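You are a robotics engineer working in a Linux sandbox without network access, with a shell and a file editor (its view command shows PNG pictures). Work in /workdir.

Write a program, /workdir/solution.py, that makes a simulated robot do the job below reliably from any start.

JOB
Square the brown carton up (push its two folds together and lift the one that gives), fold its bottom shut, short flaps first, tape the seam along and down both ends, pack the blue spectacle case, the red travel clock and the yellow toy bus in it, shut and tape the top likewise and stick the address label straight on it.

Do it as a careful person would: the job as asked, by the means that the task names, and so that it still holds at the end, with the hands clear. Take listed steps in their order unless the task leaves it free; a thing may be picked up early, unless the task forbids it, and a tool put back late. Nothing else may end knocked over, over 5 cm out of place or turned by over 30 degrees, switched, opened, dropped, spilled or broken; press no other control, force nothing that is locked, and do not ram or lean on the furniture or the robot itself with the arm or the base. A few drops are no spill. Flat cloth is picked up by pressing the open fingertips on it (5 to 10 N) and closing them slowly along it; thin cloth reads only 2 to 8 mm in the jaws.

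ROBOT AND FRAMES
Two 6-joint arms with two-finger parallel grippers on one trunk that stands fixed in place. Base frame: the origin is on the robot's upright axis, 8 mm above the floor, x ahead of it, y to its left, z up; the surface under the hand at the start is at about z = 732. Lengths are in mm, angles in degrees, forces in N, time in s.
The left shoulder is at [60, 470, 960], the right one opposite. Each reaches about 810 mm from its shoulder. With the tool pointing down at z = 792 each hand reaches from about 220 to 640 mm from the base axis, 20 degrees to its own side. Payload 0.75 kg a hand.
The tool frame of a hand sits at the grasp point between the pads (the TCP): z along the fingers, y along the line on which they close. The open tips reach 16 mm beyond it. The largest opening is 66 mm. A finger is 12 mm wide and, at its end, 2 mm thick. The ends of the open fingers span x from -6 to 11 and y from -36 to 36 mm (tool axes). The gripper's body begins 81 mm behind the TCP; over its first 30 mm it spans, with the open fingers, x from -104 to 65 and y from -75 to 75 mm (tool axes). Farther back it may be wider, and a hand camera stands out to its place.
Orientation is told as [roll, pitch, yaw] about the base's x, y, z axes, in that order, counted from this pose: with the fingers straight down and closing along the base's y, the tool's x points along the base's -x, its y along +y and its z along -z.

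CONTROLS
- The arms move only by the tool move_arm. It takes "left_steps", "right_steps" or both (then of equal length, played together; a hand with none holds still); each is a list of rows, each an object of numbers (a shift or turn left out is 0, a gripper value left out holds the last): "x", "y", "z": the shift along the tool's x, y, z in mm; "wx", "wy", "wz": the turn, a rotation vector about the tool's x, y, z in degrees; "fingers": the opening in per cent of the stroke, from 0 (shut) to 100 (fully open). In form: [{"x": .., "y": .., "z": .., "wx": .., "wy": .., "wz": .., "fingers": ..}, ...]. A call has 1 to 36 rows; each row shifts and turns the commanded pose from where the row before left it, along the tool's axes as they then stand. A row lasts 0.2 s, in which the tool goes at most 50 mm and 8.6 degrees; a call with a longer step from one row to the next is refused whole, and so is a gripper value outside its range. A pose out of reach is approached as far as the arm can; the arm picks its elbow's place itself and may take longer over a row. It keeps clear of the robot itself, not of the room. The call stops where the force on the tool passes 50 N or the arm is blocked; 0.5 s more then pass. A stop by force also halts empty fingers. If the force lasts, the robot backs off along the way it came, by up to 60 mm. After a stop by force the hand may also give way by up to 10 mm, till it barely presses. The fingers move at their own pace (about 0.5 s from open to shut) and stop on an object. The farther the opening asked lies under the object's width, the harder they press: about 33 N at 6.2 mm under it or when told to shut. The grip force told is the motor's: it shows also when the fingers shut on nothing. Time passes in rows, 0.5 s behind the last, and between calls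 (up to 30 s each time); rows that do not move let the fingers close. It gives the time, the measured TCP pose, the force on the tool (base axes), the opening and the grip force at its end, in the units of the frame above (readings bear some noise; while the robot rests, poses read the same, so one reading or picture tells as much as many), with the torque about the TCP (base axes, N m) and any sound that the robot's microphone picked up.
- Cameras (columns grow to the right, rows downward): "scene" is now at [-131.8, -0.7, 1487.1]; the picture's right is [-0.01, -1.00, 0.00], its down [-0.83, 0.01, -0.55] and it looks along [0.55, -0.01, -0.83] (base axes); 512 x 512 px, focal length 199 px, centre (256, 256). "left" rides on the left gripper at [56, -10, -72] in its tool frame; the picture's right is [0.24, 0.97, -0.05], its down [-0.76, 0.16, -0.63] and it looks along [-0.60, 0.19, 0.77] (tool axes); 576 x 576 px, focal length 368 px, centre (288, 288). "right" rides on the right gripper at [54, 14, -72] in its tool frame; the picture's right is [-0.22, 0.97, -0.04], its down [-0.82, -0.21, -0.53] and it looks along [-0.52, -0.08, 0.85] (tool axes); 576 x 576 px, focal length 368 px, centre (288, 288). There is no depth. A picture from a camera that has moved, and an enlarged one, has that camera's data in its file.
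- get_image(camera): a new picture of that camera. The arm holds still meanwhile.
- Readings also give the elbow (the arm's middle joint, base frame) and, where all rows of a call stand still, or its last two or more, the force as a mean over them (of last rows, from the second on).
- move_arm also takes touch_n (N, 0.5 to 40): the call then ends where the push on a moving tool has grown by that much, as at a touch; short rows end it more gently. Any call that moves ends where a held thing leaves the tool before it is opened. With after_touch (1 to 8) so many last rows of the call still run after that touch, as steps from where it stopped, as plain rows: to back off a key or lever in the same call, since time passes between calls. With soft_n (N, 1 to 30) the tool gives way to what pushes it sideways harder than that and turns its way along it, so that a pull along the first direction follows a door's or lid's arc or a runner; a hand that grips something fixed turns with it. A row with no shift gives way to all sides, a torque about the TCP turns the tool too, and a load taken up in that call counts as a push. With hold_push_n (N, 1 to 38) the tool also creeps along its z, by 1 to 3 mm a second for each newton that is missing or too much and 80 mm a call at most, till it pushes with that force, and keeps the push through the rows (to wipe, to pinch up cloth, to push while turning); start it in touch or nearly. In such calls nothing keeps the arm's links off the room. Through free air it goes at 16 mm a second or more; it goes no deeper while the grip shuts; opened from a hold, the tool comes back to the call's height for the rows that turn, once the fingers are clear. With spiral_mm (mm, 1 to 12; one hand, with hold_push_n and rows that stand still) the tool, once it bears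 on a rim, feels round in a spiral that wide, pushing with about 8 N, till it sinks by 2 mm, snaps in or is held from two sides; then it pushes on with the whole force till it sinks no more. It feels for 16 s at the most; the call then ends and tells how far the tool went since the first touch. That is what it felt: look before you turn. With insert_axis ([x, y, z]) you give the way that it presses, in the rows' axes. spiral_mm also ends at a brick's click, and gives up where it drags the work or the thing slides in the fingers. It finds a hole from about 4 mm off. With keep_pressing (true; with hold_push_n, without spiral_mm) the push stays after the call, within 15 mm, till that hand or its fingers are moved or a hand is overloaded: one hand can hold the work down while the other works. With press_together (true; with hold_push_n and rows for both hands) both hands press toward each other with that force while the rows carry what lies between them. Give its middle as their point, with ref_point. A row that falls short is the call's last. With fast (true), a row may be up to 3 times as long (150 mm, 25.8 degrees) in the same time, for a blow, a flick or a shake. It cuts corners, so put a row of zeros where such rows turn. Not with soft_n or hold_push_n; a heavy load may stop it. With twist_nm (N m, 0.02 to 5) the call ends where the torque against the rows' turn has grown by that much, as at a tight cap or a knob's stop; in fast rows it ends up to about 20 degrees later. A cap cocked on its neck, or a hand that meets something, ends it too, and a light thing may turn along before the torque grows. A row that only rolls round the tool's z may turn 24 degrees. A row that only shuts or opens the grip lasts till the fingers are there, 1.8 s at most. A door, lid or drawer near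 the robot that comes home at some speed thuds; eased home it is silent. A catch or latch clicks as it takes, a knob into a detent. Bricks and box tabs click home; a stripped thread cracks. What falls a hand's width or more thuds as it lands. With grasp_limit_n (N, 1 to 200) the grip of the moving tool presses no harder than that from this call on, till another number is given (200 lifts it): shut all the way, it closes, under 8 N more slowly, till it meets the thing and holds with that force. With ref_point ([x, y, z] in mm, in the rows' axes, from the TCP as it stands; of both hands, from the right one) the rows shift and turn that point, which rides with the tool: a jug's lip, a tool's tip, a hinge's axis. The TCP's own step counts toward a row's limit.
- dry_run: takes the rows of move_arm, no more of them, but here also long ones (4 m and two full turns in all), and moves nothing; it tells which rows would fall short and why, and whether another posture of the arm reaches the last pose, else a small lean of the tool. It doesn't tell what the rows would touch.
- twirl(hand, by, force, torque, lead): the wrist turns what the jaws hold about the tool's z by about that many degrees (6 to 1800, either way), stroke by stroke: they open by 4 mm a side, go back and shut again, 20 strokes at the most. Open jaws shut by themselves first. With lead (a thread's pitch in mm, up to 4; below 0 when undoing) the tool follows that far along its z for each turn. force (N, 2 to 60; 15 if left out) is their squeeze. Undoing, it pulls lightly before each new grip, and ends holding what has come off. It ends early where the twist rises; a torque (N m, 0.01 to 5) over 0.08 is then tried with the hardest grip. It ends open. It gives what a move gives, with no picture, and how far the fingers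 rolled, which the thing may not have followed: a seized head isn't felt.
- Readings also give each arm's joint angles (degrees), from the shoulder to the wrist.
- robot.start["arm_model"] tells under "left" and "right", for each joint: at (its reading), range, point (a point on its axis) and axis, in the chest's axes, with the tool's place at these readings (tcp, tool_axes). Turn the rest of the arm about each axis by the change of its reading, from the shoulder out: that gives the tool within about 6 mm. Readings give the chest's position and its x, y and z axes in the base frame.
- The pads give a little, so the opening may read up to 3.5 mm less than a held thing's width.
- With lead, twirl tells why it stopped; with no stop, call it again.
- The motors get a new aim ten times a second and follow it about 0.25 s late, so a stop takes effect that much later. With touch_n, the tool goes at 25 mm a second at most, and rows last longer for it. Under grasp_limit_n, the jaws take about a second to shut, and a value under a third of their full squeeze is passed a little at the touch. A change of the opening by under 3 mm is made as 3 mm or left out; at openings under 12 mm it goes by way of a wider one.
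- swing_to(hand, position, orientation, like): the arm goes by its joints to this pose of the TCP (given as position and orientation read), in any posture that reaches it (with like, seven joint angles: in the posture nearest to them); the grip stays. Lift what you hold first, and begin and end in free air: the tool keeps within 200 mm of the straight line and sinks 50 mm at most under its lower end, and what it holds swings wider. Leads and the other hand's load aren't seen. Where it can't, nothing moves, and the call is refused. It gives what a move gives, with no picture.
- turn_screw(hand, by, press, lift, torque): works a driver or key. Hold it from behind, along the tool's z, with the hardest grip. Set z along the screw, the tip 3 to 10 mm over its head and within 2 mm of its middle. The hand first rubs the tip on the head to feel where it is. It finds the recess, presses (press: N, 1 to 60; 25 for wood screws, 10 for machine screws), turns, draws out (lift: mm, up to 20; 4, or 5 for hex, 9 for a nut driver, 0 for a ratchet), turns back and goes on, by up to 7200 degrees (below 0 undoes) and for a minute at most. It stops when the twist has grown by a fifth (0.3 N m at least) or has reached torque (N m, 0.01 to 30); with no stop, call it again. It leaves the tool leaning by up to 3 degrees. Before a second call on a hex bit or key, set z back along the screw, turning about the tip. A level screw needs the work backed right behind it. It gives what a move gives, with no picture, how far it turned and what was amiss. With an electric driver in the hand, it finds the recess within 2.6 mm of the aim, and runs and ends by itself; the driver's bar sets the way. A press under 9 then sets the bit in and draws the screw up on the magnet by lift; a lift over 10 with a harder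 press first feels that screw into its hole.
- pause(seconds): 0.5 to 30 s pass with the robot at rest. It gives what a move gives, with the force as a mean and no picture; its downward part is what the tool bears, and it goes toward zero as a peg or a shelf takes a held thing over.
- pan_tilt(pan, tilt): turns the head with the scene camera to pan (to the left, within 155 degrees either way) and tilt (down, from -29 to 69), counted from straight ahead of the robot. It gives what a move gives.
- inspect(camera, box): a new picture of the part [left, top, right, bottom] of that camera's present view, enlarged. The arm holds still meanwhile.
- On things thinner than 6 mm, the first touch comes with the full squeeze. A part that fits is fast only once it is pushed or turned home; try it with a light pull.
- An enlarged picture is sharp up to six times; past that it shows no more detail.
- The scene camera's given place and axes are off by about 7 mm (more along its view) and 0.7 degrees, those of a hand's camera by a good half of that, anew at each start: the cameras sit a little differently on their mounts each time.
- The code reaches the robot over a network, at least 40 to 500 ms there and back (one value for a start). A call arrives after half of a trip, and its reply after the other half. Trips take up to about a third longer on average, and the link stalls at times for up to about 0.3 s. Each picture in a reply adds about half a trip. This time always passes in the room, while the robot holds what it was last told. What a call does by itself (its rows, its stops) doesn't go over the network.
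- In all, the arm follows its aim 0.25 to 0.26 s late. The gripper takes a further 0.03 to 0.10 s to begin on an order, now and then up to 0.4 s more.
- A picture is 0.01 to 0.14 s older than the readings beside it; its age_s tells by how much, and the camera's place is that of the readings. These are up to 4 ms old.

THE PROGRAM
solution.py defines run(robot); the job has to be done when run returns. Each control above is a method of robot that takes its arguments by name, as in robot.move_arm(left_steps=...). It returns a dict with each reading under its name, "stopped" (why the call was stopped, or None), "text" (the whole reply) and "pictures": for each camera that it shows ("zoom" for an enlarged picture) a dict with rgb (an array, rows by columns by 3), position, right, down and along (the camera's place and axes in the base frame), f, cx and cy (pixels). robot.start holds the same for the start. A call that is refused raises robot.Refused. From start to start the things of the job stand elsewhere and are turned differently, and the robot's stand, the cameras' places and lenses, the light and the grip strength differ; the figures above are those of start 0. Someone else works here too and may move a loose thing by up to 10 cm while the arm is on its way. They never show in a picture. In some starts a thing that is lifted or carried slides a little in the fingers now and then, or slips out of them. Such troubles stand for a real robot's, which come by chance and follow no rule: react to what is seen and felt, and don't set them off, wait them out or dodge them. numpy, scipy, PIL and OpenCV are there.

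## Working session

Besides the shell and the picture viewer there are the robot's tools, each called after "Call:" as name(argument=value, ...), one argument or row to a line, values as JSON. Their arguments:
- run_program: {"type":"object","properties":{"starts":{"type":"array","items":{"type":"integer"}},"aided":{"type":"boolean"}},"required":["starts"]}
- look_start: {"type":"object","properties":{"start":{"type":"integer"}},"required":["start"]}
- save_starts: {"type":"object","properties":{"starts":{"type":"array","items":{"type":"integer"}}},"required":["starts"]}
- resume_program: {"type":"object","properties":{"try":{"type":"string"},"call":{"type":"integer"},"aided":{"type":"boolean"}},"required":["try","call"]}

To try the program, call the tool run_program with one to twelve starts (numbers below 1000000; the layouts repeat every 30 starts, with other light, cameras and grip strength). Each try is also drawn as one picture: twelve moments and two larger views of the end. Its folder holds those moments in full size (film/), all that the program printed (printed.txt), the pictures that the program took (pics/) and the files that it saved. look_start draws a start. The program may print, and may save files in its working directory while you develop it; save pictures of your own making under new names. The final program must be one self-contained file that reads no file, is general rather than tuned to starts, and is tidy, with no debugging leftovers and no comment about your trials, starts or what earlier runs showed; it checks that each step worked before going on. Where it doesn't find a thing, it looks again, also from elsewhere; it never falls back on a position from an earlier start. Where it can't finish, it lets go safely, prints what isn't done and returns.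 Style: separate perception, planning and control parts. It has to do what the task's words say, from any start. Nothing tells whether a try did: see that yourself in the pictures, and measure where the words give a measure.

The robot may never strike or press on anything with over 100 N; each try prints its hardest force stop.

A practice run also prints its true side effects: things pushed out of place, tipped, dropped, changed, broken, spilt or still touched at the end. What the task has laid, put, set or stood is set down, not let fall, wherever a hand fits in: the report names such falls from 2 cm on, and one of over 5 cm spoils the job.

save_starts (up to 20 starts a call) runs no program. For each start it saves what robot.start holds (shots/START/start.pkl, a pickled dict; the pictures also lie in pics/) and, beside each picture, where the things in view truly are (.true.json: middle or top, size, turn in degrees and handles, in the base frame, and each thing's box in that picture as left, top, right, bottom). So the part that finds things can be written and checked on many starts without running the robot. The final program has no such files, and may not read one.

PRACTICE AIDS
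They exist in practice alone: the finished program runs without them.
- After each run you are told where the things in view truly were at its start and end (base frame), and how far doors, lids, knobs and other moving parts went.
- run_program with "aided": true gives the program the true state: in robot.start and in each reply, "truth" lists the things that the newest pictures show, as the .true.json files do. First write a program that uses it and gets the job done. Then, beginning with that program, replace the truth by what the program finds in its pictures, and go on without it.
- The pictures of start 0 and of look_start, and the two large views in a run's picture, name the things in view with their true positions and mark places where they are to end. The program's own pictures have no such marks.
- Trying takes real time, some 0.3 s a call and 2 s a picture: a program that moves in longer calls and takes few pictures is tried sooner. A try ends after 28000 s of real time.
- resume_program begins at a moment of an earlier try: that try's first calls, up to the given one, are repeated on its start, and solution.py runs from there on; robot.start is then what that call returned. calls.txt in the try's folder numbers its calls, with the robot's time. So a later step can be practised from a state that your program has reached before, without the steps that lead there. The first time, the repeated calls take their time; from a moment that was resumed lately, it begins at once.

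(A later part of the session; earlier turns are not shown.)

```bash
cd /workdir; cat > tmp/e.py <<'EOF'
import sys; sys.path.insert(0,'/workdir/dev')
from sub import *
sub('n_','''                self.rig.move(**{side: pose.shifted(height * UP)})
                if before - arm.tip[2] < 1.5 and arm.shortfall[2] < -3.5:
''','''                if not self.rig.move(**{side: pose.shifted(height * UP)}):
                    break
                if arm.force[2] > 20 or (before - arm.tip[2] < 1.5 and arm.shortfall[2] < -3.5):
''')
EOF
python3 tmp/e.py; python3 build.py : ; cat > tmp/lean.py <<'EOF'
_pc=Folding.carry
def _c(s,site):
    c=s.scene.carton
    log('lean',f0([*c.base.p[:2],c.base.yaw]),f0([*site.base.p[:2],site.base.yaw]),round(plan_carrying(c,site,s.scene.boxes()).slack,2))
    return _pc(s,site)
Folding.carry=_c
EOF
cd dev; export OMP_NUM_THREADS=1; time SAY=lean timeout 570 python3 sim.py : 5,9,15,18 ../tmp/lean.py 2>&1 | cut -c1-420; cat ../src/r_job.py
```

```text
5 22s sim1038 [350, -150, -39] lean [365, -110, -44] [319, -17, -44] 1.0 lean [319, -17, -44] [380, -110, -44] 1.0 lean [380, -110, -44] [350, -150, -39] 0.27  HIT left plate stick_label>lay_label>take_label>settle>bring_to_site>carry>squeeze
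9 36s sim1132 [335, -230, -44] lean [350, -130, -49] [296, -31, -49] 1.0 lean [296, -31, -49] [350, -130, -49] 1.0 lean [350, -130, -49] [335, -230, -44] 0.4  HIT left plate stick_label>lay_label>take_label>settle>bring_to_site>carry>squeeze
15 34s sim1103 [320, -150, -44] lean [350, -90, -39] [289, 3, -44] 1.0 lean [289, 3, -44] [335, -110, -49] 0.88 lean [335, -110, -49] [320, -150, -44] 0.35  HIT left plate stick_label>lay_label>take_label>settle>bring_to_site>carry>squeeze
18 23s sim1192 [415, -230, -44] lean [350, -130, -49] [289, -57, -44] 1.0 lean [289, -57, -44] [350, -130, -49] 0.72 lean [350, -130, -49] [415, -230, -44] 1.0  
class Taping(Folding):
    """Taping the seam with the gun in the right hand, while the left holds the carton."""

    half_taped = False

    def hold_down(self, planner):
        """Press on the long flaps with the left hand till they lie flat."""
        above, down = planner(self.scene.carton, self.scene.boxes()).needed
        self.travel('left', above.pose, above.width)
        for more in (0, 6, 12):
            self.rig.move(step=8, rest=1, left=down._replace(push=down.push - more * UP))
            if abs(self.arms['left'].shortfall[2]) < 6:
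                return
        raise Mishap('the long flaps do not lie flat')

    def press_roller(self, tracks, effort):
        """Roll along some tracks; correct the gun's seat by where the carton is felt, and tell by how much."""
        arm, carton = self.arms['right'], self.scene.carton
        rolled = self.rig.move(step=6, turn=3, right=[track.goal(carton, self.gun_seat, effort) for track in tracks])
        self.check_hold('right')
        gun, inward = arm.pose @ self.gun_seat.inverse(), tracks[-1].inward(carton)
        sunk, felt = tracks[-1].sunk(carton, gun), tracks[-1].felt(carton, gun)
        log('sunk', round(sunk, 1), f0(felt.at(ROLLER) - arm.pose.at(arm.load.contact)))
        aside = norm(np.cross(arm.shortfall, inward))
        if not rolled or aside > 18 or norm(felt.at(ROLLER) - arm.pose.at(arm.load.contact)) > 55:
            raise Mishap('the roller has left its way')
        self.gun_seat = felt.inverse() @ arm.pose
        return sunk

    def roll_along(self, stretches):
        """Go over a stretch again, and harder, if the roller has hardly borne.

        If no tape is heard to come off, the roller is first looked at and set on anew."""
        for stretch in stretches:
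            self.rig.heard.clear()
            sunk, again = self.press_roller(stretch, 1.0), stretch[-2:]
            if 'rip' not in self.rig.heard:
                self.see_gun_seat()
                sunk = self.press_roller([track._replace(off=8) for track in again[::-1]] + again, 1.1)
            for allowed in (4, 14 if stretch[-1].normal else 4):
                if sunk > allowed:
                    sunk = self.press_roller(again, 1.1)

    def cut_tape(self):
        for track in CUTS:
            if 'snap' not in self.rig.heard[-1:]:
                self.rig.move(step=8, turn=2, right=track.goal(self.scene.carton, self.gun_seat, 0.7))

    @persistent
    def draw_tape(self):
        scene = self.scene
        if self.half_taped:
            self.park('left')
            shapes = [scene.carton._replace(flaps=vec(angle, 90, angle, 90)) for angle in (FOLDED, 90)]
            self.find_carton(scene.carton, ['left'], shear=0, shapes=shapes)
        if not self.has_room(taping_slacks, but=[GUN]):
            if self.gun_is_out:
                self.put_gun_back()
            self.settle(taping_slacks)
        carton = scene.carton
        self.wield_gun()
        self.travel('left', *plan_seam_hold(carton, scene.boxes()).needed[0][:2])
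        self.check_unmoved(self.find_carton(carton, ['left'], shear=0).base, carton.base)
        scene.carton, self.half_taped = carton, True
        self.hold_down(plan_seam_hold)
        self.rig.move(step=12, right=[track.goal(carton, self.gun_seat) for track in ONTO_RIGHT_END])
        self.roll_along(UP_AND_OVER)
        scene.carton = carton = carton._replace(flaps=np.full(4, 90.0))
        self.shift({'left': 30 * UP}, step=10)
        self.hold_down(plan_side_hold)
        self.roll_along(ON_AND_DOWN)
        self.cut_tape()
        self.rig.move(step=16, right=[track.goal(carton, self.gun_seat) for track in BACK_OVER])
        self.shift({'left': 30 * UP}, step=10)
        self.half_taped = False

    def check_tape(self):
        plan = plan_end_view(self.look_over(self.scene.carton), self.scene.boxes())
        if not self.scene.seam_is_taped():
            raise Mishap('the tape has gaps')
        if plan:
            self.travel('right', plan.option, WIDEST)
            if not shows_tape(self.rig.hand_view('right'), self.scene.carton, RIGHT_END):
                raise Mishap('the tape does not reach down the right end')

    @persistent
    def tape_seam(self):
        self.draw_tape()
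        self.put_gun_back()
        self.check_tape()


class Packing(Taping):
    """Putting the items in."""

    @persistent
    def pack_item(self, kind):
        scene = self.scene
        self.park(*SIDES)
        if scene.is_packed(kind):
            scene.taken.add(kind)
            return
        self.settle(filling_slacks)
        plan = plan_packing(scene, self.find(kind))
        if not plan:
            self.put_aside(kind)
            raise Mishap(f'the {kind.name} had to be laid ready')
        thing, lean = plan.option
        grasp = packing_grasp(thing, lean)
        self.pick_up(thing, grasp)
        for _ in range(3):
            planned = scene.carton
            if packing_slack(planned, scene.fixtures(), thing, lean) <= 0:
                self.put_down(thing, thing.pose, grasp)
                raise Mishap('the carton has been moved out of reach')
            high, entering, low, tool = packing_way(planned, thing, lean)
            self.travel('left', high)
            if self.find_carton(planned, shear=0).base.gap(planned.base)[0] < 10 and not self.stood_back:
                break
        self.rig.move(step=12, left=[entering, low])
        self.check_hold('left')
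        self.set_down('left', tool, 16)
        self.release('left', min(self.arms['left'].width + 9, WIDEST))
        self.rig.move(step=10, left=[tool.shifted(35 * packed_pose(planned, thing, lean).R[:, 2]), entering, high])
        scene.suppose_under(kind, tool.p)
        self.look_over(planned)
        if not scene.is_packed(kind) and scene.look_for(kind):
            raise Mishap(f'the {kind.name} is not in the carton')
        scene.taken.add(kind)

    def pack(self):
        for kind in ITEMS:
            self.pack_item(kind)


class Labelling(Packing):
    """Sticking the label on: the left hand lays it down, the right one presses it."""

    @persistent
    def take_label(self):
        self.look_over(self.scene.carton)
        self.find(LABEL)
        grip = plan_label(self.scene, self.settle(labelling_slacks), self.scene.boxes()).needed
        near, before, *onto, peeled, lifted = grip.taking(self.scene)
        self.travel('left', near, 30)
        if self.scene.is_gone(LABEL):
            raise Mishap('the label is not where it was')
        self.rig.move(step=6, left=[before, *onto])
        self.rig.grip(left=0)
        self.rig.move(step=6, left=[peeled, lifted])
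        return grip

    def bring_label(self, grip):
        """Carry the label to above its place on the carton; gives that place."""
        for _ in range(3):
            carton, boxes = self.scene.carton, self.scene.boxes()
            if min(laying_slack(carton, boxes, grip), plan_smoothing(carton, boxes).slack) <= 0:
                raise Trouble('the carton has been moved out of reach')
            self.arms['left'].load = HELD_LABEL
            self.travel('left', grip.laying(carton.rim @ LABEL_PLACE)[0])
            self.arms['left'].load = NO_LOAD
            if self.find_carton(carton, ['right'], shear=0).base.gap(carton.base)[0] < 10:
                break
        return self.scene.carton.rim @ LABEL_PLACE

    @persistent
    def lay_label(self):
        """Lay the label on the carton, anew if it lies askew; gives the poses by which the hand lets go of it."""
        grip = self.take_label()
        aim = place = self.bring_label(grip)
        for tries_left in (2, 1, 0):
            self.rig.move(step=5, left=grip.laying(aim))
            seen = self.from_elsewhere(lambda: self.scene.look_at_label(place))
            if seen and (abs(seen.yaw - place.yaw) < 3 or not tries_left):
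                return grip.leaving(aim)
            self.rig.move(step=5, left=grip.laying(aim)[::-1])
            if not seen:
                raise Mishap('the label has not come along')
            aim = place @ seen.inverse() @ aim

    def dab(self, spots, width, stay=False):
        """Press both right fingertips on the label at some spots along it."""
        carton = self.scene.carton
        axes = plan_smoothing(carton, self.scene.boxes()).needed
        goals = [Goal(tip_pose((carton.rim @ LABEL_PLACE).at((x, 0, height)), axes), width, -force * UP)
                 for x in spots for height, force in ((9, 0), (0, 0), (0, 10), (0, 10), (0, 10), (0, 0), (9, 0))]
        if norm(self.arms['right'].tip - goals[0].pose.p) > 60:
            self.travel('right', goals[0].pose.shifted(40 * UP), width)
        self.rig.move(step=8, right=goals[:-2] if stay else goals)

    def stick_label(self):
        leaving = self.lay_label()
        self.dab((40, 14, -8), 44, stay=True)
        self.rig.grip(left=9)
        self.rig.move(step=4, left=leaving)
        self.shift({'right': 9 * UP}, step=8)
        self.dab(steps(48, 16), 54)
        self.dab(-steps(48, 16), 18)
        self.withdraw('right', 60)
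        place = self.look_over(self.scene.carton).rim @ LABEL_PLACE
        seen = self.from_elsewhere(lambda: self.scene.look_at_label(place))
        if not seen or abs(seen.yaw - place.yaw) > 5:
            raise Trouble('the label does not lie straight on the carton')


real	1m0.153s
user	1m54.295s
sys	0m0.121s
```

```bash
cd /workdir; sed -i 's/height = 15 if carton.full else 32/height = 24 if carton.full else 32/' src/j_plan_flaps.py; python3 build.py : ; cd dev; export OMP_NUM_THREADS=1; time SAY=lean timeout 570 python3 sim.py : 5,9,15,18 ../tmp/lean.py 2>&1 | cut -c1-420; cat ../src/y_main.py; cat ../build.py
```

```text
5 19s sim1038 [350, -150, -39] lean [365, -110, -44] [319, -17, -44] 1.0 lean [319, -17, -44] [380, -110, -44] 1.0 lean [380, -110, -44] [350, -150, -39] 0.68  
9 34s sim1132 [335, -230, -44] lean [350, -130, -49] [296, -31, -49] 1.0 lean [296, -31, -49] [350, -130, -49] 1.0 lean [350, -130, -49] [335, -230, -44] 0.89  
15 29s sim1101 [320, -150, -44] lean [350, -90, -39] [289, 3, -44] 1.0 lean [289, 3, -44] [335, -110, -49] 0.88 lean [335, -110, -49] [320, -150, -44] 0.93  
18 20s sim1192 [415, -230, -44] lean [350, -130, -49] [289, -57, -44] 1.0 lean [289, -57, -44] [350, -130, -49] 0.72 lean [350, -130, -49] [415, -230, -44] 1.0  
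class Job(Labelling):
    """The steps of the job in their order."""

    STEPS = [('get_ready', 'finding the things'),
             ('square_up', 'squaring the carton up'),
             ('stand_up', 'standing it up'),
             ('shut_bottom', 'folding its bottom shut'),
             ('tape_bottom', 'taping the bottom'),
             ('turn_over', 'turning it over'),
             ('spread_flaps', 'spreading its top flaps'),
             ('pack', 'packing the spectacle case, the toy bus and the travel clock'),
             ('shut_top', 'folding the top shut'),
             ('tape_top', 'taping the top'),
             ('stick_label', 'sticking the address label on')]

    shut_top = shut_bottom = Folding.fold_shut
    tape_top = tape_bottom = Taping.tape_seam

    def lower_loads(self):
        for side in list(self.held):
            arm = self.arms[side]
            self.rig.move(step=5, touch_n=8, **{side: arm.aim.shifted((self.scene.table - arm.tip[2]) * UP)})
            self.release(side, min(arm.width + 12, WIDEST))
            self.withdraw(side, 80)

    def let_go(self):
        """Put down what the hands hold and take them clear, as far as that can be done."""
        parking = [functools.partial(self.park, side) for side in SIDES]
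        for action in [self.back_off, self.put_gun_down, self.lower_loads, self.back_off, *parking]:
            with contextlib.suppress(Trouble, self.rig.robot.Refused):
                action()


def run(robot):
    job = Job(robot)
    for done, (step, _) in enumerate(Job.STEPS):
        try:
            getattr(job, step)()
        except (Trouble, robot.Refused) as trouble:
            if done:
                job.let_go()
            print(f'Stopped, since {trouble}. Not done: ' + '; '.join(text for _, text in Job.STEPS[done:]) + '.')
            return
    print('The parcel is packed, taped and labelled.')
"""build.py final | build.py step,step,... [RUN CHECKPOINT] [extra.py]"""
import sys,glob,zlib,base64,re
a=sys.argv[1:]; extra=''.join(open(x).read() for x in a if x.endswith('.py')); a=[x for x in a if not x.endswith('.py')]
s=''.join(open(f).read() for f in sorted(glob.glob('/workdir/src/[a-y]_*.py')))
if a[0]!='final':
    st=[]
    for g,cp in zip(a[1::2],a[2::2]):
        for d in sorted(glob.glob(f'/workdir/runs/{g}')):
            st.append(base64.b64encode(zlib.compress(open(f'{d}/cp_{cp}.pkl','rb').read())).decode())
            print(d,re.findall(f'== {cp} done (#\\d+)',open(d+'/log.txt').read()))
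    s+=open('/workdir/src/z_dev.py').read()+extra+f'\nSTATE={st!r}\n'
    if ':' in a[0]:
        lo,hi=a[0].split(':'); s+=f'_N=[n for n,_ in Job.STEPS]\nDEV_STEPS=_N[_N.index({lo!r}) if {lo!r} else 0:_N.index({hi!r})+1 if {hi!r} else None]\n'
    else: s+=f'DEV_STEPS={a[0].split(",")!r}\n'
open('/workdir/solution.py','w').write(s.rstrip()+'\n'); compile(s,'solution.py','exec')
real	0m55.063s
user	1m42.318s
sys	0m0.078s
```

Call:
run_program(
  starts=[1,5,8,10,15,20,25,29,6,11,16,21],
  aided=true,
)

```text
start 1: the program ran to its end; ended at 715 s after 332 calls; force stops 0; side effects: none; picture: runs/116_start1/film.png
truly, at the start (base frame, mm): brown carton middle [354.0, -271.0, 740.0], turned -58.0 degrees; blue spectacle case middle [379.0, 180.0, 756.0], turned -50.0 degrees; brown carton inside top [316.0, -294.0, 812.0], turned -58.0 degrees; red travel clock middle [481.0, 92.0, 751.0], turned -58.0 degrees; yellow toy bus middle [360.0, -28.0, 757.0], turned -12.0 degrees; address label middle [475.0, -39.0, 814.0], turned -88.0 degrees; brown carton front bottom flap middle [281.0, -317.0, 740.0], turned to 0.0 degrees (shut 90.0, open 0.0); brown carton left bottom flap middle [265.0, -285.0, 747.0], turned to 0.0 degrees (shut 90.0, open 0.0); brown carton left wall middle [335.0, -241.0, 747.0], turned to 2.0 degrees (shut 90.0, open 0.0); brown carton back bottom flap middle [355.0, -435.0, 749.0], turned to 0.0 degrees (shut 90.0, open 0.0); label feeder middle [501.0, -38.0, 776.0], turned -88.0 degrees; brown carton back wall middle [428.0, -389.0, 749.0], turned to 178.0 degrees (shut 90.0, open 0.0); brown carton left top flap middle [405.0, -197.0, 747.0], turned to 0.0 degrees (shut 90.0, open 0.0); brown carton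 front top flap middle [427.0, -225.0, 740.0], turned to 0.0 degrees (shut 90.0, open 0.0); brown carton back top flap middle [501.0, -344.0, 749.0], turned to 0.0 degrees (shut 90.0, open 0.0); red tape gun middle [395.0, -605.0, 767.0], turned 20.0 degrees
truly, at the end (base frame, mm): brown carton middle [318.0, -185.0, 860.0], turned -41.0 degrees; blue spectacle case middle [379.0, 180.0, 756.0], turned -50.0 degrees; brown carton inside top [365.0, -131.0, 905.0], turned -41.0 degrees; red travel clock middle [481.0, 92.0, 751.0], turned -58.0 degrees; yellow toy bus middle [443.0, 276.0, 757.0], turned 13.0 degrees; address label middle [475.0, -39.0, 814.0], turned -88.0 degrees; brown carton front bottom flap middle [313.0, -191.0, 946.0], turned to -11.9 degrees (shut 90.0, open 0.0); red tape gun middle [395.0, -605.0, 767.0], turned 20.0 degrees; brown carton right bottom flap middle [423.0, -185.0, 933.0], turned to 43.2 degrees (shut 90.0, open 0.0)
truly, parts that move: brown carton front bottom flap turns from 90 (shut) to 0 (open) degrees: 0 at the start, -28.1 to 1.2 on the way, -11.9 at the end; brown carton left bottom flap turns from 90 (shut) to 0 (open) degrees: 0 at the start, 0 to 75.2 on the way, 41.8 at the end; brown carton left wall turns from 90 (shut) to 0 (open) degrees: 2 at the start, 2 to 135 on the way, 92.9 at the end; brown carton back bottom flap turns from 90 (shut) to 0 (open) degrees: 0 at the start, -28.4 to 0 on the way, -12.1 at the end; brown carton back wall turns from 90 (shut) to 0 (open) degrees: 178 at the start, 45 to 178 on the way, 87.1 at the end; brown carton left top flap turns from 90 (shut) to 0 (open) degrees: 0 at the start, -0.6 to 0 on the way, -0.5 at the end; brown carton front top flap turns from 90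 (shut) to 0 (open) degrees: 0 at the start, -0.5 to 10.6 on the way, 1.3 at the end; brown carton back top flap turns from 90 (shut) to 0 (open) degrees: 0 at the start, -1.3 to 3.1 on the way, 1.3 at the end
Once more, since a short flap did not go in.
FAILED shut_bottom #332 Trouble('the short flaps do not stay down')

start 5: the program ran to its end; ended at 354 s after 126 calls; force stops 0; side effects: none; picture: runs/116_start5/film.png
truly, at the start (base frame, mm): brown carton middle [360.0, -204.0, 747.0], turned -89.0 degrees; blue spectacle case middle [367.0, 181.0, 764.0], turned -167.0 degrees; brown carton inside top [315.0, -205.0, 819.0], turned -89.0 degrees; red travel clock middle [522.0, 252.0, 758.0], turned -119.0 degrees; yellow toy bus middle [310.0, -5.0, 764.0], turned 15.0 degrees; address label middle [515.0, -9.0, 821.0], turned -69.0 degrees; brown carton left top flap middle [442.0, -168.0, 754.0], turned to 0.0 degrees (shut 90.0, open 0.0); brown carton front top flap middle [446.0, -203.0, 747.0], turned to 0.0 degrees (shut 90.0, open 0.0); brown carton left wall middle [359.0, -169.0, 754.0], turned to 2.0 degrees (shut 90.0, open 0.0); brown carton back wall middle [362.0, -344.0, 756.0], turned to 178.0 degrees (shut 90.0, open 0.0); brown carton back top flap middle [448.0, -343.0, 756.0], turned to 0.0 degrees (shut 90.0, open 0.0); brown carton left bottom flap middle [277.0, -170.0, 754.0], turned to 0.0 degrees (shut 90.0, open 0.0); brown carton front bottom flap middle [274.0, -205.0, 747.0], turned to 0.0 degrees (shut 90.0, open 0.0); brown carton back bottom flap middle [276.0, -345.0, 756.0], turned to 0.0 degrees (shut 90.0, open 0.0); label feeder middle [539.0, 1.0, 783.0], turned -69.0 degrees;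 parcel leaflet middle [719.0, -317.0, 878.0], turned -85.0 degrees
truly, at the end (base frame, mm): brown carton middle [335.0, -9.0, 903.0], turned -69.0 degrees; blue spectacle case middle [367.0, 181.0, 764.0], turned -167.0 degrees; red travel clock middle [522.0, 252.0, 758.0], turned -119.0 degrees; yellow toy bus middle [307.0, 14.0, 764.0], turned 47.0 degrees; address label middle [529.0, -3.0, 840.0], turned -69.0 degrees; brown carton left bottom flap middle [381.0, 111.0, 988.0], turned to 4.5 degrees (shut 90.0, open 0.0); brown carton left wall middle [362.0, 121.0, 908.0], turned to 93.6 degrees (shut 90.0, open 0.0); brown carton left top flap middle [345.0, 127.0, 828.0], turned to 0.3 degrees (shut 90.0, open 0.0); red tape gun middle [434.0, -556.0, 775.0], turned -20.0 degrees
truly, parts that move: brown carton left top flap turns from 90 (shut) to 0 (open) degrees: 0 at the start, 0 to 0.3 on the way, 0.3 at the end; brown carton front top flap turns from 90 (shut) to 0 (open) degrees: 0 at the start, 0 to 1.2 on the way, 0.6 at the end; brown carton left wall turns from 90 (shut) to 0 (open) degrees: 2 at the start, 2 to 135 on the way, 93.6 at the end; brown carton back wall turns from 90 (shut) to 0 (open) degrees: 178 at the start, 45 to 178 on the way, 86.4 at the end; brown carton back top flap turns from 90 (shut) to 0 (open) degrees: 0 at the start, -0.1 to 1.5 on the way, 1.5 at the end; brown carton left bottom flap turns from 90 (shut) to 0 (open) degrees: 0 at the start, 0 to 19.2 on the way, 4.5 at the end; brown carton front bottom flap turns from 90 (shut) to 0 (open) degrees: 0 at the start, -10.6 to 0 on the way, -1.2 at the end; brown carton back bottom flap turns from 90 (shut) to 0 (open) degrees: 0 at the start, -14.5 to 0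 on the way, -3.7 at the end
FAILED shut_bottom #126 Trouble('the carton is not to be seen in the shape that it should have')

start 8: the program ran to its end; ended at 1891 s after 753 calls; force stops 0; side effects: none; picture: runs/116_start8/film.png
truly, at the start (base frame, mm): blue spectacle case middle [570.0, 256.0, 751.0], turned 130.0 degrees; brown carton inside top [393.0, -150.0, 807.0], turned -91.0 degrees; red travel clock middle [433.0, 32.0, 746.0], turned 152.0 degrees; yellow toy bus middle [473.0, 128.0, 752.0], turned 114.0 degrees; address label middle [580.0, 30.0, 808.0], turned -97.0 degrees; brown carton left bottom flap middle [356.0, -114.0, 741.0], turned to 0.0 degrees (shut 90.0, open 0.0); brown carton front bottom flap middle [351.0, -149.0, 735.0], turned to 0.0 degrees (shut 90.0, open 0.0); brown carton left wall middle [438.0, -116.0, 741.0], turned to 2.0 degrees (shut 90.0, open 0.0); brown carton back bottom flap middle [348.0, -289.0, 744.0], turned to 0.0 degrees (shut 90.0, open 0.0); brown carton back wall middle [434.0, -291.0, 744.0], turned to 178.0 degrees (shut 90.0, open 0.0); brown carton left top flap middle [520.0, -118.0, 741.0], turned to 0.0 degrees (shut 90.0, open 0.0); brown carton front top flap middle [523.0, -153.0, 735.0], turned to 0.0 degrees (shut 90.0, open 0.0); brown carton back top flap middle [520.0, -293.0, 744.0], turned to 0.0 degrees (shut 90.0, open 0.0); label feeder middle [606.0, 27.0, 771.0], turned -97.0 degrees
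truly, at the end (base frame, mm): brown carton middle [439.0, -34.0, 786.0], turned -27.0 degrees; blue spectacle case middle [445.0, -83.0, 758.0], turned 143.0 degrees; red travel clock middle [415.0, -111.0, 790.0], turned -30.0 degrees; yellow toy bus middle [406.0, -134.0, 757.0], turned 152.0 degrees; address label middle [411.0, -80.0, 840.0], turned -117.0 degrees; red tape gun middle [481.0, -648.0, 762.0], turned -50.0 degrees
truly, parts that move: brown carton left bottom flap turns from 90 (shut) to 0 (open) degrees: 0 at the start, 0 to 160.7 on the way, 89.7 at the end; brown carton front bottom flap turns from 90 (shut) to 0 (open) degrees: 0 at the start, -14.9 to 90.4 on the way, 90 at the end; brown carton left wall turns from 90 (shut) to 0 (open) degrees: 2 at the start, 2 to 135 on the way, 88.7 at the end; brown carton back bottom flap turns from 90 (shut) to 0 (open) degrees: 0 at the start, -17.6 to 90.4 on the way, 90 at the end; brown carton back wall turns from 90 (shut) to 0 (open) degrees: 178 at the start, 45 to 178 on the way, 91.3 at the end; brown carton left top flap turns from 90 (shut) to 0 (open) degrees: 0 at the start, 0 to 166.9 on the way, 89.6 at the end; brown carton front top flap turns from 90 (shut) to 0 (open) degrees: 0 at the start, -75.6 to 90.3 on the way, 89 at the end; brown carton back top flap turns from 90 (shut) to 0 (open) degrees: 0 at the start, -63.7 to 90.3 on the way, 88.5 at the end
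Once more, since a fold has slipped off the fingertips.
Once more, since the folds do not give.
Once more, since a thing is not where it was.
Once more, since a short flap did not go in.
Once more, since the long flaps do not stay in.
Once more, since the tape does not reach down the right end.
Once more, since the tape does not reach down the right end.
Once more, since the tape does not reach down the right end.

start 10: the program ran to its end; ended at 1603 s after 697 calls; force stops 0; side effects: none; picture: runs/116_start10/film.png
truly, at the start (base frame, mm): brown carton middle [402.0, -170.0, 748.0], turned -109.0 degrees; blue spectacle case middle [388.0, 142.0, 763.0], turned 30.0 degrees; brown carton inside top [359.0, -156.0, 819.0], turned -109.0 degrees; red travel clock middle [526.0, 250.0, 760.0], turned 143.0 degrees; yellow toy bus middle [367.0, 28.0, 766.0], turned 27.0 degrees; address label middle [551.0, 71.0, 821.0], turned -95.0 degrees; brown carton left wall middle [413.0, -137.0, 754.0], turned to 2.0 degrees (shut 90.0, open 0.0); brown carton left bottom flap middle [335.0, -110.0, 754.0], turned to 0.0 degrees (shut 90.0, open 0.0); brown carton front bottom flap middle [320.0, -142.0, 748.0], turned to 0.0 degrees (shut 90.0, open 0.0); brown carton back wall middle [357.0, -303.0, 756.0], turned to 178.0 degrees (shut 90.0, open 0.0); brown carton back bottom flap middle [275.0, -275.0, 756.0], turned to 0.0 degrees (shut 90.0, open 0.0); brown carton left top flap middle [491.0, -163.0, 754.0], turned to 0.0 degrees (shut 90.0, open 0.0); brown carton front top flap middle [483.0, -198.0, 748.0], turned to 0.0 degrees (shut 90.0, open 0.0); brown carton back top flap middle [438.0, -330.0, 756.0], turned to 0.0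 degrees (shut 90.0, open 0.0); label feeder middle [577.0, 68.0, 783.0], turned -95.0 degrees; red tape gun middle [456.0, -530.0, 775.0], turned -2.0 degrees
truly, at the end (base frame, mm): brown carton middle [451.0, -45.0, 798.0], turned -46.0 degrees; blue spectacle case middle [436.0, -97.0, 770.0], turned 133.0 degrees; brown carton inside top [399.0, -95.0, 754.0], turned -46.0 degrees; red travel clock middle [402.0, -110.0, 804.0], turned 42.0 degrees; yellow toy bus middle [380.0, -128.0, 771.0], turned 132.0 degrees; address label middle [411.0, -82.0, 852.0], turned -137.0 degrees; red tape gun middle [461.0, -536.0, 775.0], turned 1.0 degrees
truly, parts that move: brown carton left wall turns from 90 (shut) to 0 (open) degrees: 2 at the start, 2 to 135 on the way, 88.7 at the end; brown carton left bottom flap turns from 90 (shut) to 0 (open) degrees: 0 at the start, 0 to 159.6 on the way, 89.7 at the end; brown carton front bottom flap turns from 90 (shut) to 0 (open) degrees: 0 at the start, -23.9 to 90.3 on the way, 90 at the end; brown carton back wall turns from 90 (shut) to 0 (open) degrees: 178 at the start, 45 to 178 on the way, 91.3 at the end; brown carton back bottom flap turns from 90 (shut) to 0 (open) degrees: 0 at the start, -28.9 to 90.4 on the way, 90 at the end; brown carton left top flap turns from 90 (shut) to 0 (open) degrees: 0 at the start, 0 to 170.6 on the way, 91.3 at the end; brown carton front top flap turns from 90 (shut) to 0 (open) degrees: 0 at the start, -78.1 to 90.4 on the way, 89 at the end; brown carton back top flap turns from 90 (shut) to 0 (open) degrees: 0 at the start, -69.3 to 90.3 on the way, 90 at the end
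Once more, since a short flap did not go in.

start 15: the program ran to its end; ended at 2441 s after 865 calls; force stops 0; side effects: none; picture: runs/116_start15/film.png
truly, at the start (base frame, mm): blue spectacle case middle [322.0, -76.0, 764.0], turned -120.0 degrees; brown carton inside top [233.0, -404.0, 820.0], turned -111.0 degrees; red travel clock middle [584.0, 41.0, 761.0], turned -32.0 degrees; yellow toy bus middle [463.0, -9.0, 766.0], turned 85.0 degrees; address label middle [534.0, -173.0, 822.0], turned -110.0 degrees; brown carton left top flap middle [364.0, -416.0, 755.0], turned to 0.0 degrees (shut 90.0, open 0.0); brown carton front top flap middle [356.0, -451.0, 748.0], turned to 0.0 degrees (shut 90.0, open 0.0); brown carton left wall middle [287.0, -387.0, 755.0], turned to 2.0 degrees (shut 90.0, open 0.0); brown carton left bottom flap middle [210.0, -358.0, 755.0], turned to 0.0 degrees (shut 90.0, open 0.0); brown carton back top flap middle [306.0, -581.0, 757.0], turned to 0.0 degrees (shut 90.0, open 0.0); brown carton back wall middle [225.0, -551.0, 757.0], turned to 178.0 degrees (shut 90.0, open 0.0); parcel leaflet middle [680.0, -509.0, 879.0], turned -102.0 degrees; label feeder middle [559.0, -182.0, 784.0], turned -110.0 degrees; red tape gun middle [280.0, -753.0, 776.0], turned -47.0 degrees
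truly, at the end (base frame, mm): brown carton middle [367.0, -96.0, 799.0], turned -42.0 degrees; address label middle [328.0, -130.0, 852.0], turned -133.0 degrees; red tape gun middle [278.0, -761.0, 776.0], turned -48.0 degrees; brown carton right top flap middle [372.0, -200.0, 846.0], turned to 89.9 degrees (shut 90.0, open 0.0); brown carton back top flap middle [299.0, -180.0, 850.0], turned to 90.2 degrees (shut 90.0, open 0.0)
truly, parts that move: brown carton left top flap turns from 90 (shut) to 0 (open) degrees: 0 at the start, 0 to 165.9 on the way, 91.7 at the end; brown carton front top flap turns from 90 (shut) to 0 (open) degrees: 0 at the start, -75.9 to 90.4 on the way, 89.8 at the end; brown carton left wall turns from 90 (shut) to 0 (open) degrees: 2 at the start, 2 to 135 on the way, 87.3 at the end; brown carton left bottom flap turns from 90 (shut) to 0 (open) degrees: 0 at the start, 0 to 162.5 on the way, 89.7 at the end; brown carton back top flap turns from 90 (shut) to 0 (open) degrees: 0 at the start, -66.8 to 90.4 on the way, 90.2 at the end; brown carton back wall turns from 90 (shut) to 0 (open) degrees: 178 at the start, 45 to 178 on the way, 92.7 at the end; brown carton front bottom flap turns from 90 (shut) to 0 (open) degrees: 0 at the start, -31.3 to 90.4 on the way, 90 at the end; brown carton back bottom flap turns from 90 (shut) to 0 (open) degrees: 0 at the start, -29.8 to 90.6 on the way, 90 at the end
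Once more, since the spectacle case had to be pulled nearer.
Once more, since a fold has slipped off the fingertips.
Once more, since a fold has slipped off the fingertips.
Once more, since the tape gun had to be laid ready.
Once more, since the tape gun was not at its place.
Once more, since the carton has not come round.
Once more, since the carton has not come round.
Once more, since the carton has not come round.
Once more, since the carton has not come round.
Once more, since the carton has not come round.
Once more, since the carton has not come round.
Once more, since the carton has not come round.
Once more, since the carton has not come round.
Once more, since the carton has not come round.
Once more, since the tape gun had to be laid ready.
Once more, since the tape gun was not at its place.

start 20: the program ran to its end; ended at 1685 s after 684 calls; force stops 0; side effects: none; picture: runs/116_start20/film.png
truly, at the start (base frame, mm): brown carton middle [463.0, -174.0, 749.0], turned -72.0 degrees; blue spectacle case middle [442.0, 22.0, 764.0], turned -80.0 degrees; brown carton inside top [421.0, -188.0, 821.0], turned -72.0 degrees; red travel clock middle [424.0, 174.0, 759.0], turned -30.0 degrees; yellow toy bus middle [630.0, 321.0, 766.0], turned -26.0 degrees; address label middle [596.0, 77.0, 822.0], turned -83.0 degrees; brown carton left bottom flap middle [374.0, -167.0, 755.0], turned to 0.0 degrees (shut 90.0, open 0.0); brown carton front bottom flap middle [381.0, -201.0, 749.0], turned to 0.0 degrees (shut 90.0, open 0.0); brown carton left wall middle [452.0, -141.0, 755.0], turned to 2.0 degrees (shut 90.0, open 0.0); label feeder middle [621.0, 81.0, 784.0], turned -83.0 degrees; brown carton left top flap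 middle [530.0, -115.0, 755.0], turned to 0.0 degrees (shut 90.0, open 0.0); brown carton back bottom flap middle [425.0, -334.0, 757.0], turned to 0.0 degrees (shut 90.0, open 0.0); brown carton front top flap middle [545.0, -147.0, 749.0], turned to 0.0 degrees (shut 90.0, open 0.0); brown carton back wall middle [507.0, -307.0, 757.0], turned to 178.0 degrees (shut 90.0, open 0.0); brown carton back top flap middle [589.0, -280.0, 757.0], turned to 0.0 degrees (shut 90.0, open 0.0)
truly, at the end (base frame, mm): brown carton middle [472.0, -45.0, 799.0], turned -50.0 degrees; blue spectacle case middle [455.0, -101.0, 772.0], turned -48.0 degrees; red travel clock middle [428.0, -115.0, 803.0], turned -142.0 degrees; yellow toy bus middle [400.0, -134.0, 772.0], turned 131.0 degrees; address label middle [433.0, -79.0, 852.0], turned -140.0 degrees
truly, parts that move: brown carton left bottom flap turns from 90 (shut) to 0 (open) degrees: 0 at the start, 0 to 163.4 on the way, 89.7 at the end; brown carton front bottom flap turns from 90 (shut) to 0 (open) degrees: 0 at the start, -30.9 to 90.4 on the way, 90 at the end; brown carton left wall turns from 90 (shut) to 0 (open) degrees: 2 at the start, 2 to 135 on the way, 88.2 at the end; brown carton left top flap turns from 90 (shut) to 0 (open) degrees: 0 at the start, 0 to 166 on the way, 89.9 at the end; brown carton back bottom flap turns from 90 (shut) to 0 (open) degrees: 0 at the start, -30.1 to 90.4 on the way, 90 at the end; brown carton front top flap turns from 90 (shut) to 0 (open) degrees: 0 at the start, -68.1 to 90.3 on the way, 90.3 at the end; brown carton back wall turns from 90 (shut) to 0 (open) degrees: 178 at the start, 45 to 178 on the way, 91.8 at the end; brown carton back top flap turns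 from 90 (shut) to 0 (open) degrees: 0 at the start, -65.4 to 90.3 on the way, 90.1 at the end
Once more, since a short flap did not go in.
Once more, since the right hand has missed or lost what it was to hold.
Once more, since the left hand has missed or lost what it was to hold.
Once more, since the toy bus had to be pulled nearer.
Once more, since the toy bus had to be laid ready.
Once more, since the tape gun has turned in the jaws.
Once more, since the tape gun has turned in the jaws.
Once more, since the tape gun has turned in the jaws.
Once more, since the tape gun has turned in the jaws.

start 25: the program ran to its end; ended at 1519 s after 615 calls; force stops 0; side effects: none; picture: runs/116_start25/film.png
truly, at the start (base frame, mm): brown carton middle [322.0, -161.0, 738.0], turned -101.0 degrees; blue spectacle case middle [492.0, 220.0, 756.0], turned -95.0 degrees; brown carton inside top [279.0, -152.0, 810.0], turned -101.0 degrees; red travel clock middle [372.0, 12.0, 749.0], turned -44.0 degrees; yellow toy bus middle [353.0, 178.0, 757.0], turned -118.0 degrees; address label middle [516.0, 12.0, 812.0], turned -97.0 degrees; brown carton back top flap middle [379.0, -316.0, 747.0], turned to 0.0 degrees (shut 90.0, open 0.0); brown carton front top flap middle [407.0, -178.0, 738.0], turned to 0.0 degrees (shut 90.0, open 0.0); brown carton left top flap middle [410.0, -143.0, 745.0], turned to 0.0 degrees (shut 90.0, open 0.0); brown carton back wall middle [295.0, -298.0, 747.0], turned to 178.0 degrees (shut 90.0, open 0.0); brown carton left wall middle [329.0, -127.0, 745.0], turned to 2.0 degrees (shut 90.0, open 0.0); parcel leaflet middle [685.0, -345.0, 869.0], turned -104.0 degrees; label feeder middle [542.0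, 9.0, 774.0], turned -97.0 degrees; brown carton back bottom flap middle [210.0, -281.0, 747.0], turned to 0.0 degrees (shut 90.0, open 0.0); brown carton left bottom flap middle [249.0, -110.0, 745.0], turned to 0.0 degrees (shut 90.0, open 0.0); red tape gun middle [348.0, -570.0, 765.0], turned -44.0 degrees
truly, at the end (base frame, mm): brown carton middle [439.0, -51.0, 789.0], turned -46.0 degrees; blue spectacle case middle [433.0, -104.0, 763.0], turned 135.0 degrees; red travel clock middle [394.0, -118.0, 795.0], turned -136.0 degrees; yellow toy bus middle [366.0, -130.0, 762.0], turned -43.0 degrees; address label middle [402.0, -88.0, 842.0], turned -136.0 degrees; red tape gun middle [349.0, -578.0, 765.0], turned -52.0 degrees
truly, parts that move: brown carton back top flap turns from 90 (shut) to 0 (open) degrees: 0 at the start, -65.9 to 90.3 on the way, 89.9 at the end; brown carton front top flap turns from 90 (shut) to 0 (open) degrees: 0 at the start, -80.6 to 90.4 on the way, 90.1 at the end; brown carton left top flap turns from 90 (shut) to 0 (open) degrees: 0 at the start, 0 to 166.2 on the way, 90.8 at the end; brown carton back wall turns from 90 (shut) to 0 (open) degrees: 178 at the start, 45 to 178 on the way, 92.1 at the end; brown carton left wall turns from 90 (shut) to 0 (open) degrees: 2 at the start, 2 to 135 on the way, 87.9 at the end; brown carton back bottom flap turns from 90 (shut) to 0 (open) degrees: 0 at the start, -16.3 to 90.7 on the way, 90 at the end; brown carton left bottom flap turns from 90 (shut) to 0 (open) degrees: 0 at the start, 0 to 159.8 on the way, 89.7 at the end; brown carton front bottom flap turns from 90 (shut) to 0 (open) degrees: 0 at the start, -10.8 to 90.5 on the way, 90 at the end
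Once more, since a short flap did not go in.
Once more, since the tape gun is not where it was.
Once more, since the tape gun is not where it was.
Once more, since the tape gun was not at its place.

start 29: the program ran to its end; ended at 1713 s after 624 calls; force stops 0; side effects: none; picture: runs/116_start29/film.png
truly, at the start (base frame, mm): brown carton middle [493.0, -97.0, 750.0], turned -91.0 degrees; blue spectacle case middle [300.0, 330.0, 767.0], turned -109.0 degrees; brown carton inside top [448.0, -97.0, 821.0], turned -91.0 degrees; red travel clock middle [663.0, 160.0, 760.0], turned -93.0 degrees; yellow toy bus middle [334.0, 182.0, 767.0], turned -160.0 degrees; address label middle [498.0, 134.0, 823.0], turned -90.0 degrees; brown carton front bottom flap middle [407.0, -96.0, 750.0], turned to 0.0 degrees (shut 90.0, open 0.0); brown carton left bottom flap middle [411.0, -61.0, 756.0], turned to 0.0 degrees (shut 90.0, open 0.0); brown carton back bottom flap middle [405.0, -236.0, 758.0], turned to 0.0 degrees (shut 90.0, open 0.0); label feeder middle [523.0, 134.0, 785.0], turned -90.0 degrees; brown carton left wall middle [493.0, -62.0, 756.0], turned to 2.0 degrees (shut 90.0, open 0.0); brown carton back wall middle [491.0, -237.0, 758.0], turned to 178.0 degrees (shut 90.0, open 0.0); brown carton left top flap middle [576.0, -63.0, 756.0], turned to 0.0 degrees (shut 90.0, open 0.0); brown carton front top flap middle [579.0, -98.0, 750.0], turned to 0.0 degrees (shut 90.0, open 0.0); brown carton back top flap middle [578.0, -238.0, 758.0], turned to 0.0 degrees (shut 90.0, open 0.0); red tape gun middle [515.0, -452.0, 777.0], turned 31.0 degrees
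truly, at the end (base frame, mm): brown carton middle [408.0, -37.0, 800.0], turned -39.0 degrees; blue spectacle case middle [406.0, -96.0, 774.0], turned 144.0 degrees; red travel clock middle [366.0, -107.0, 804.0], turned 143.0 degrees; yellow toy bus middle [351.0, -131.0, 772.0], turned 142.0 degrees; address label middle [374.0, -79.0, 853.0], turned -129.0 degrees
truly, parts that move: brown carton front bottom flap turns from 90 (shut) to 0 (open) degrees: 0 at the start, -22.9 to 90.5 on the way, 90 at the end; brown carton left bottom flap turns from 90 (shut) to 0 (open) degrees: 0 at the start, 0 to 169.3 on the way, 89.8 at the end; brown carton back bottom flap turns from 90 (shut) to 0 (open) degrees: 0 at the start, -20.6 to 90.6 on the way, 90 at the end; brown carton left wall turns from 90 (shut) to 0 (open) degrees: 2 at the start, 2 to 135 on the way, 87.3 at the end; brown carton back wall turns from 90 (shut) to 0 (open) degrees: 178 at the start, 45 to 178 on the way, 92.7 at the end; brown carton left top flap turns from 90 (shut) to 0 (open) degrees: 0 at the start, 0 to 167.3 on the way, 90.6 at the end; brown carton front top flap turns from 90 (shut) to 0 (open) degrees: 0 at the start, -74.2 to 90.4 on the way, 90.2 at the end; brown carton back top flap turns from 90 (shut) to 0 (open) degrees: 0 at the start, -66.8 to 90.3 on the way, 90.2 at the end
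Once more, since the travel clock had to be pulled nearer.
Once more, since a short flap did not go in.
Once more, since the long flaps do not stay in.
Once more, since the right hand has missed or lost what it was to hold.

start 6: the program ran to its end; ended at 959 s after 372 calls; force stops 0; side effects: wj spectacles on the floor; wj spectacles was dropped, not set down; picture: runs/116_start6/film.png
truly, at the start (base frame, mm): brown carton middle [453.0, -69.0, 736.0], turned -77.0 degrees; blue spectacle case middle [570.0, 219.0, 751.0], turned 59.0 degrees; brown carton inside top [409.0, -79.0, 807.0], turned -77.0 degrees; red travel clock middle [398.0, 332.0, 747.0], turned -32.0 degrees; yellow toy bus middle [454.0, 198.0, 753.0], turned -152.0 degrees; address label middle [596.0, 51.0, 809.0], turned -87.0 degrees; brown carton left bottom flap middle [364.0, -53.0, 742.0], turned to 0.0 degrees (shut 90.0, open 0.0); brown carton front bottom flap middle [368.0, -88.0, 736.0], turned to 0.0 degrees (shut 90.0, open 0.0); brown carton left wall middle [445.0, -35.0, 742.0], turned to 2.0 degrees (shut 90.0, open 0.0); brown carton back bottom flap middle [399.0, -225.0, 744.0], turned to 0.0 degrees (shut 90.0, open 0.0); brown carton back wall middle [483.0, -206.0, 744.0], turned to 178.0 degrees (shut 90.0, open 0.0); brown carton left top flap middle [525.0, -17.0, 742.0], turned to 0.0 degrees (shut 90.0, open 0.0); brown carton front top flap middle [537.0, -50.0, 736.0], turned to 0.0 degrees (shut 90.0, open 0.0); brown carton back top flap middle [568.0, -187.0, 744.0], turned to 0.0 degrees (shut 90.0, open 0.0); label feeder middle [622.0, 53.0, 771.0], turned -87.0 degrees
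truly, at the end (base frame, mm): brown carton middle [457.0, -44.0, 786.0], turned -46.0 degrees; red travel clock middle [398.0, 332.0, 747.0], turned -32.0 degrees; yellow toy bus middle [454.0, 198.0, 753.0], turned -152.0 degrees; address label middle [596.0, 51.0, 809.0], turned -87.0 degrees; brown carton left top flap middle [332.0, -19.0, 869.0], turned to -0.7 degrees (shut 90.0, open 0.0); brown carton left wall middle [332.0, -19.0, 786.0], turned to 88.2 degrees (shut 90.0, open 0.0); brown carton back top flap middle [343.0, -161.0, 867.0], turned to -33.4 degrees (shut 90.0, open 0.0); brown carton front top flap middle [472.0, -29.0, 865.0], turned to -37.1 degrees (shut 90.0, open 0.0); brown carton back wall middle [357.0, -147.0, 786.0], turned to 91.8 degrees (shut 90.0, open 0.0); brown carton front bottom flap middle [431.0, -69.0, 736.0], turned to 90.2 degrees (shut 90.0, open 0.0); brown carton right top flap middle [481.0, -172.0, 869.0], turned to -0.0 degrees (shut 90.0, open 0.0); brown carton right bottom flap middle [456.0, -147.0, 739.0], turned to 89.9 degrees (shut 90.0, open 0.0); brown carton right wall middle [481.0, -172.0, 786.0], turned to 88.2 degrees (shut 90.0, open 0.0); label feeder middle [622.0, 53.0, 771.0], turned -87.0 degrees
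truly, parts that move: brown carton left bottom flap turns from 90 (shut) to 0 (open) degrees: 0 at the start, 0 to 166.1 on the way, 89.9 at the end; brown carton front bottom flap turns from 90 (shut) to 0 (open) degrees: 0 at the start, -31.2 to 90.4 on the way, 90.2 at the end; brown carton left wall turns from 90 (shut) to 0 (open) degrees: 2 at the start, 2 to 135 on the way, 88.2 at the end; brown carton back bottom flap turns from 90 (shut) to 0 (open) degrees: 0 at the start, -30.4 to 90.4 on the way, 90.2 at the end; brown carton back wall turns from 90 (shut) to 0 (open) degrees: 178 at the start, 45 to 178 on the way, 91.8 at the end; brown carton left top flap turns from 90 (shut) to 0 (open) degrees: 0 at the start, -0.8 to 0 on the way, -0.7 at the end; brown carton front top flap turns from 90 (shut) to 0 (open) degrees: 0 at the start, -75.3 to 3.5 on the way, -37.1 at the end; brown carton back top flap turns from 90 (shut) to 0 (open) degrees: 0 at the start, -68.9 to 10.2 on the way, -33.4 at the end
Once more, since a short flap did not go in.
Once more, since a finger came down on the spectacle case.
Once more, since the spectacle case is not where it was.
FAILED pack #372 Trouble('the spectacle case is nowhere to be seen')

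start 11: the program ran to its end; ended at 1667 s after 591 calls; force stops 0; side effects: none; picture: runs/116_start11/film.png
truly, at the start (base frame, mm): blue spectacle case middle [360.0, 38.0, 749.0], turned -116.0 degrees; brown carton inside top [264.0, -326.0, 804.0], turned -103.0 degrees; red travel clock middle [484.0, 68.0, 744.0], turned 122.0 degrees; yellow toy bus middle [398.0, -114.0, 750.0], turned 6.0 degrees; address label middle [559.0, -119.0, 806.0], turned -128.0 degrees; brown carton back top flap middle [360.0, -492.0, 741.0], turned to 0.0 degrees (shut 90.0, open 0.0); brown carton back wall middle [275.0, -473.0, 741.0], turned to 178.0 degrees (shut 90.0, open 0.0); brown carton front top flap middle [391.0, -356.0, 732.0], turned to 0.0 degrees (shut 90.0, open 0.0); brown carton left top flap middle [396.0, -321.0, 739.0], turned to 0.0 degrees (shut 90.0, open 0.0); brown carton left bottom flap middle [235.0, -283.0, 739.0], turned to 0.0 degrees (shut 90.0, open 0.0); brown carton left wall middle [315.0, -302.0, 739.0], turned to 2.0 degrees (shut 90.0, open 0.0); brown carton back bottom flap middle [191.0, -453.0, 741.0], turned to 0.0 degrees (shut 90.0, open 0.0); label feeder middle [579.0, -134.0, 768.0], turned -128.0 degrees; red tape gun middle [381.0, -772.0, 759.0], turned 2.0 degrees
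truly, at the end (base frame, mm): brown carton middle [389.0, -59.0, 783.0], turned -47.0 degrees; blue spectacle case middle [376.0, -113.0, 756.0], turned 133.0 degrees; brown carton inside top [337.0, -108.0, 738.0], turned -47.0 degrees; red travel clock middle [334.0, -121.0, 789.0], turned 134.0 degrees; yellow toy bus middle [314.0, -136.0, 755.0], turned -45.0 degrees; address label middle [349.0, -94.0, 836.0], turned -136.0 degrees
truly, parts that move: brown carton back top flap turns from 90 (shut) to 0 (open) degrees: 0 at the start, -68.5 to 90.3 on the way, 90 at the end; brown carton back wall turns from 90 (shut) to 0 (open) degrees: 178 at the start, 45 to 178 on the way, 91.8 at the end; brown carton front top flap turns from 90 (shut) to 0 (open) degrees: 0 at the start, -76.3 to 90.4 on the way, 90.3 at the end; brown carton left top flap turns from 90 (shut) to 0 (open) degrees: 0 at the start, -1.2 to 166.4 on the way, 90.2 at the end; brown carton left bottom flap turns from 90 (shut) to 0 (open) degrees: 0 at the start, 0 to 160.8 on the way, 89.7 at the end; brown carton left wall turns from 90 (shut) to 0 (open) degrees: 2 at the start, 2 to 135 on the way, 88.2 at the end; brown carton back bottom flap turns from 90 (shut) to 0 (open) degrees: 0 at the start, -30.2 to 90.4 on the way, 90 at the end; brown carton front bottom flap turns from 90 (shut) to 0 (open) degrees: 0 at the start, -30.4 to 90.3 on the way, 90 at the end
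Once more, since the toy bus had to be pulled nearer.
Once more, since a short flap did not go in.

start 16: the program ran to its end; ended at 1302 s after 525 calls; force stops 0; side effects: wj carton is still touched; wj carton back bottom is still touched; wj carton front top is still touched; picture: runs/116_start16/film.png
truly, at the start (base frame, mm): blue spectacle case middle [420.0, 277.0, 755.0], turned 136.0 degrees; brown carton inside top [452.0, -94.0, 809.0], turned -108.0 degrees; red travel clock middle [675.0, 154.0, 748.0], turned -87.0 degrees; yellow toy bus middle [395.0, 106.0, 757.0], turned 22.0 degrees; address label middle [541.0, 84.0, 811.0], turned -94.0 degrees; brown carton back bottom flap middle [368.0, -213.0, 746.0], turned to 0.0 degrees (shut 90.0, open 0.0); brown carton front bottom flap middle [413.0, -80.0, 737.0], turned to 0.0 degrees (shut 90.0, open 0.0); brown carton left bottom flap middle [428.0, -48.0, 744.0], turned to 0.0 degrees (shut 90.0, open 0.0); brown carton back wall middle [450.0, -240.0, 746.0], turned to 178.0 degrees (shut 90.0, open 0.0); brown carton left wall middle [506.0, -74.0, 744.0], turned to 2.0 degrees (shut 90.0, open 0.0); label feeder middle [567.0, 82.0, 773.0], turned -94.0 degrees; brown carton back top flap middle [532.0, -268.0, 746.0], turned to 0.0 degrees (shut 90.0, open 0.0); brown carton front top flap middle [577.0, -135.0, 737.0], turned to 0.0 degrees (shut 90.0, open 0.0); brown carton left top flap middle [584.0, -101.0, 744.0], turned to 0.0 degrees (shut 90.0, open 0.0)
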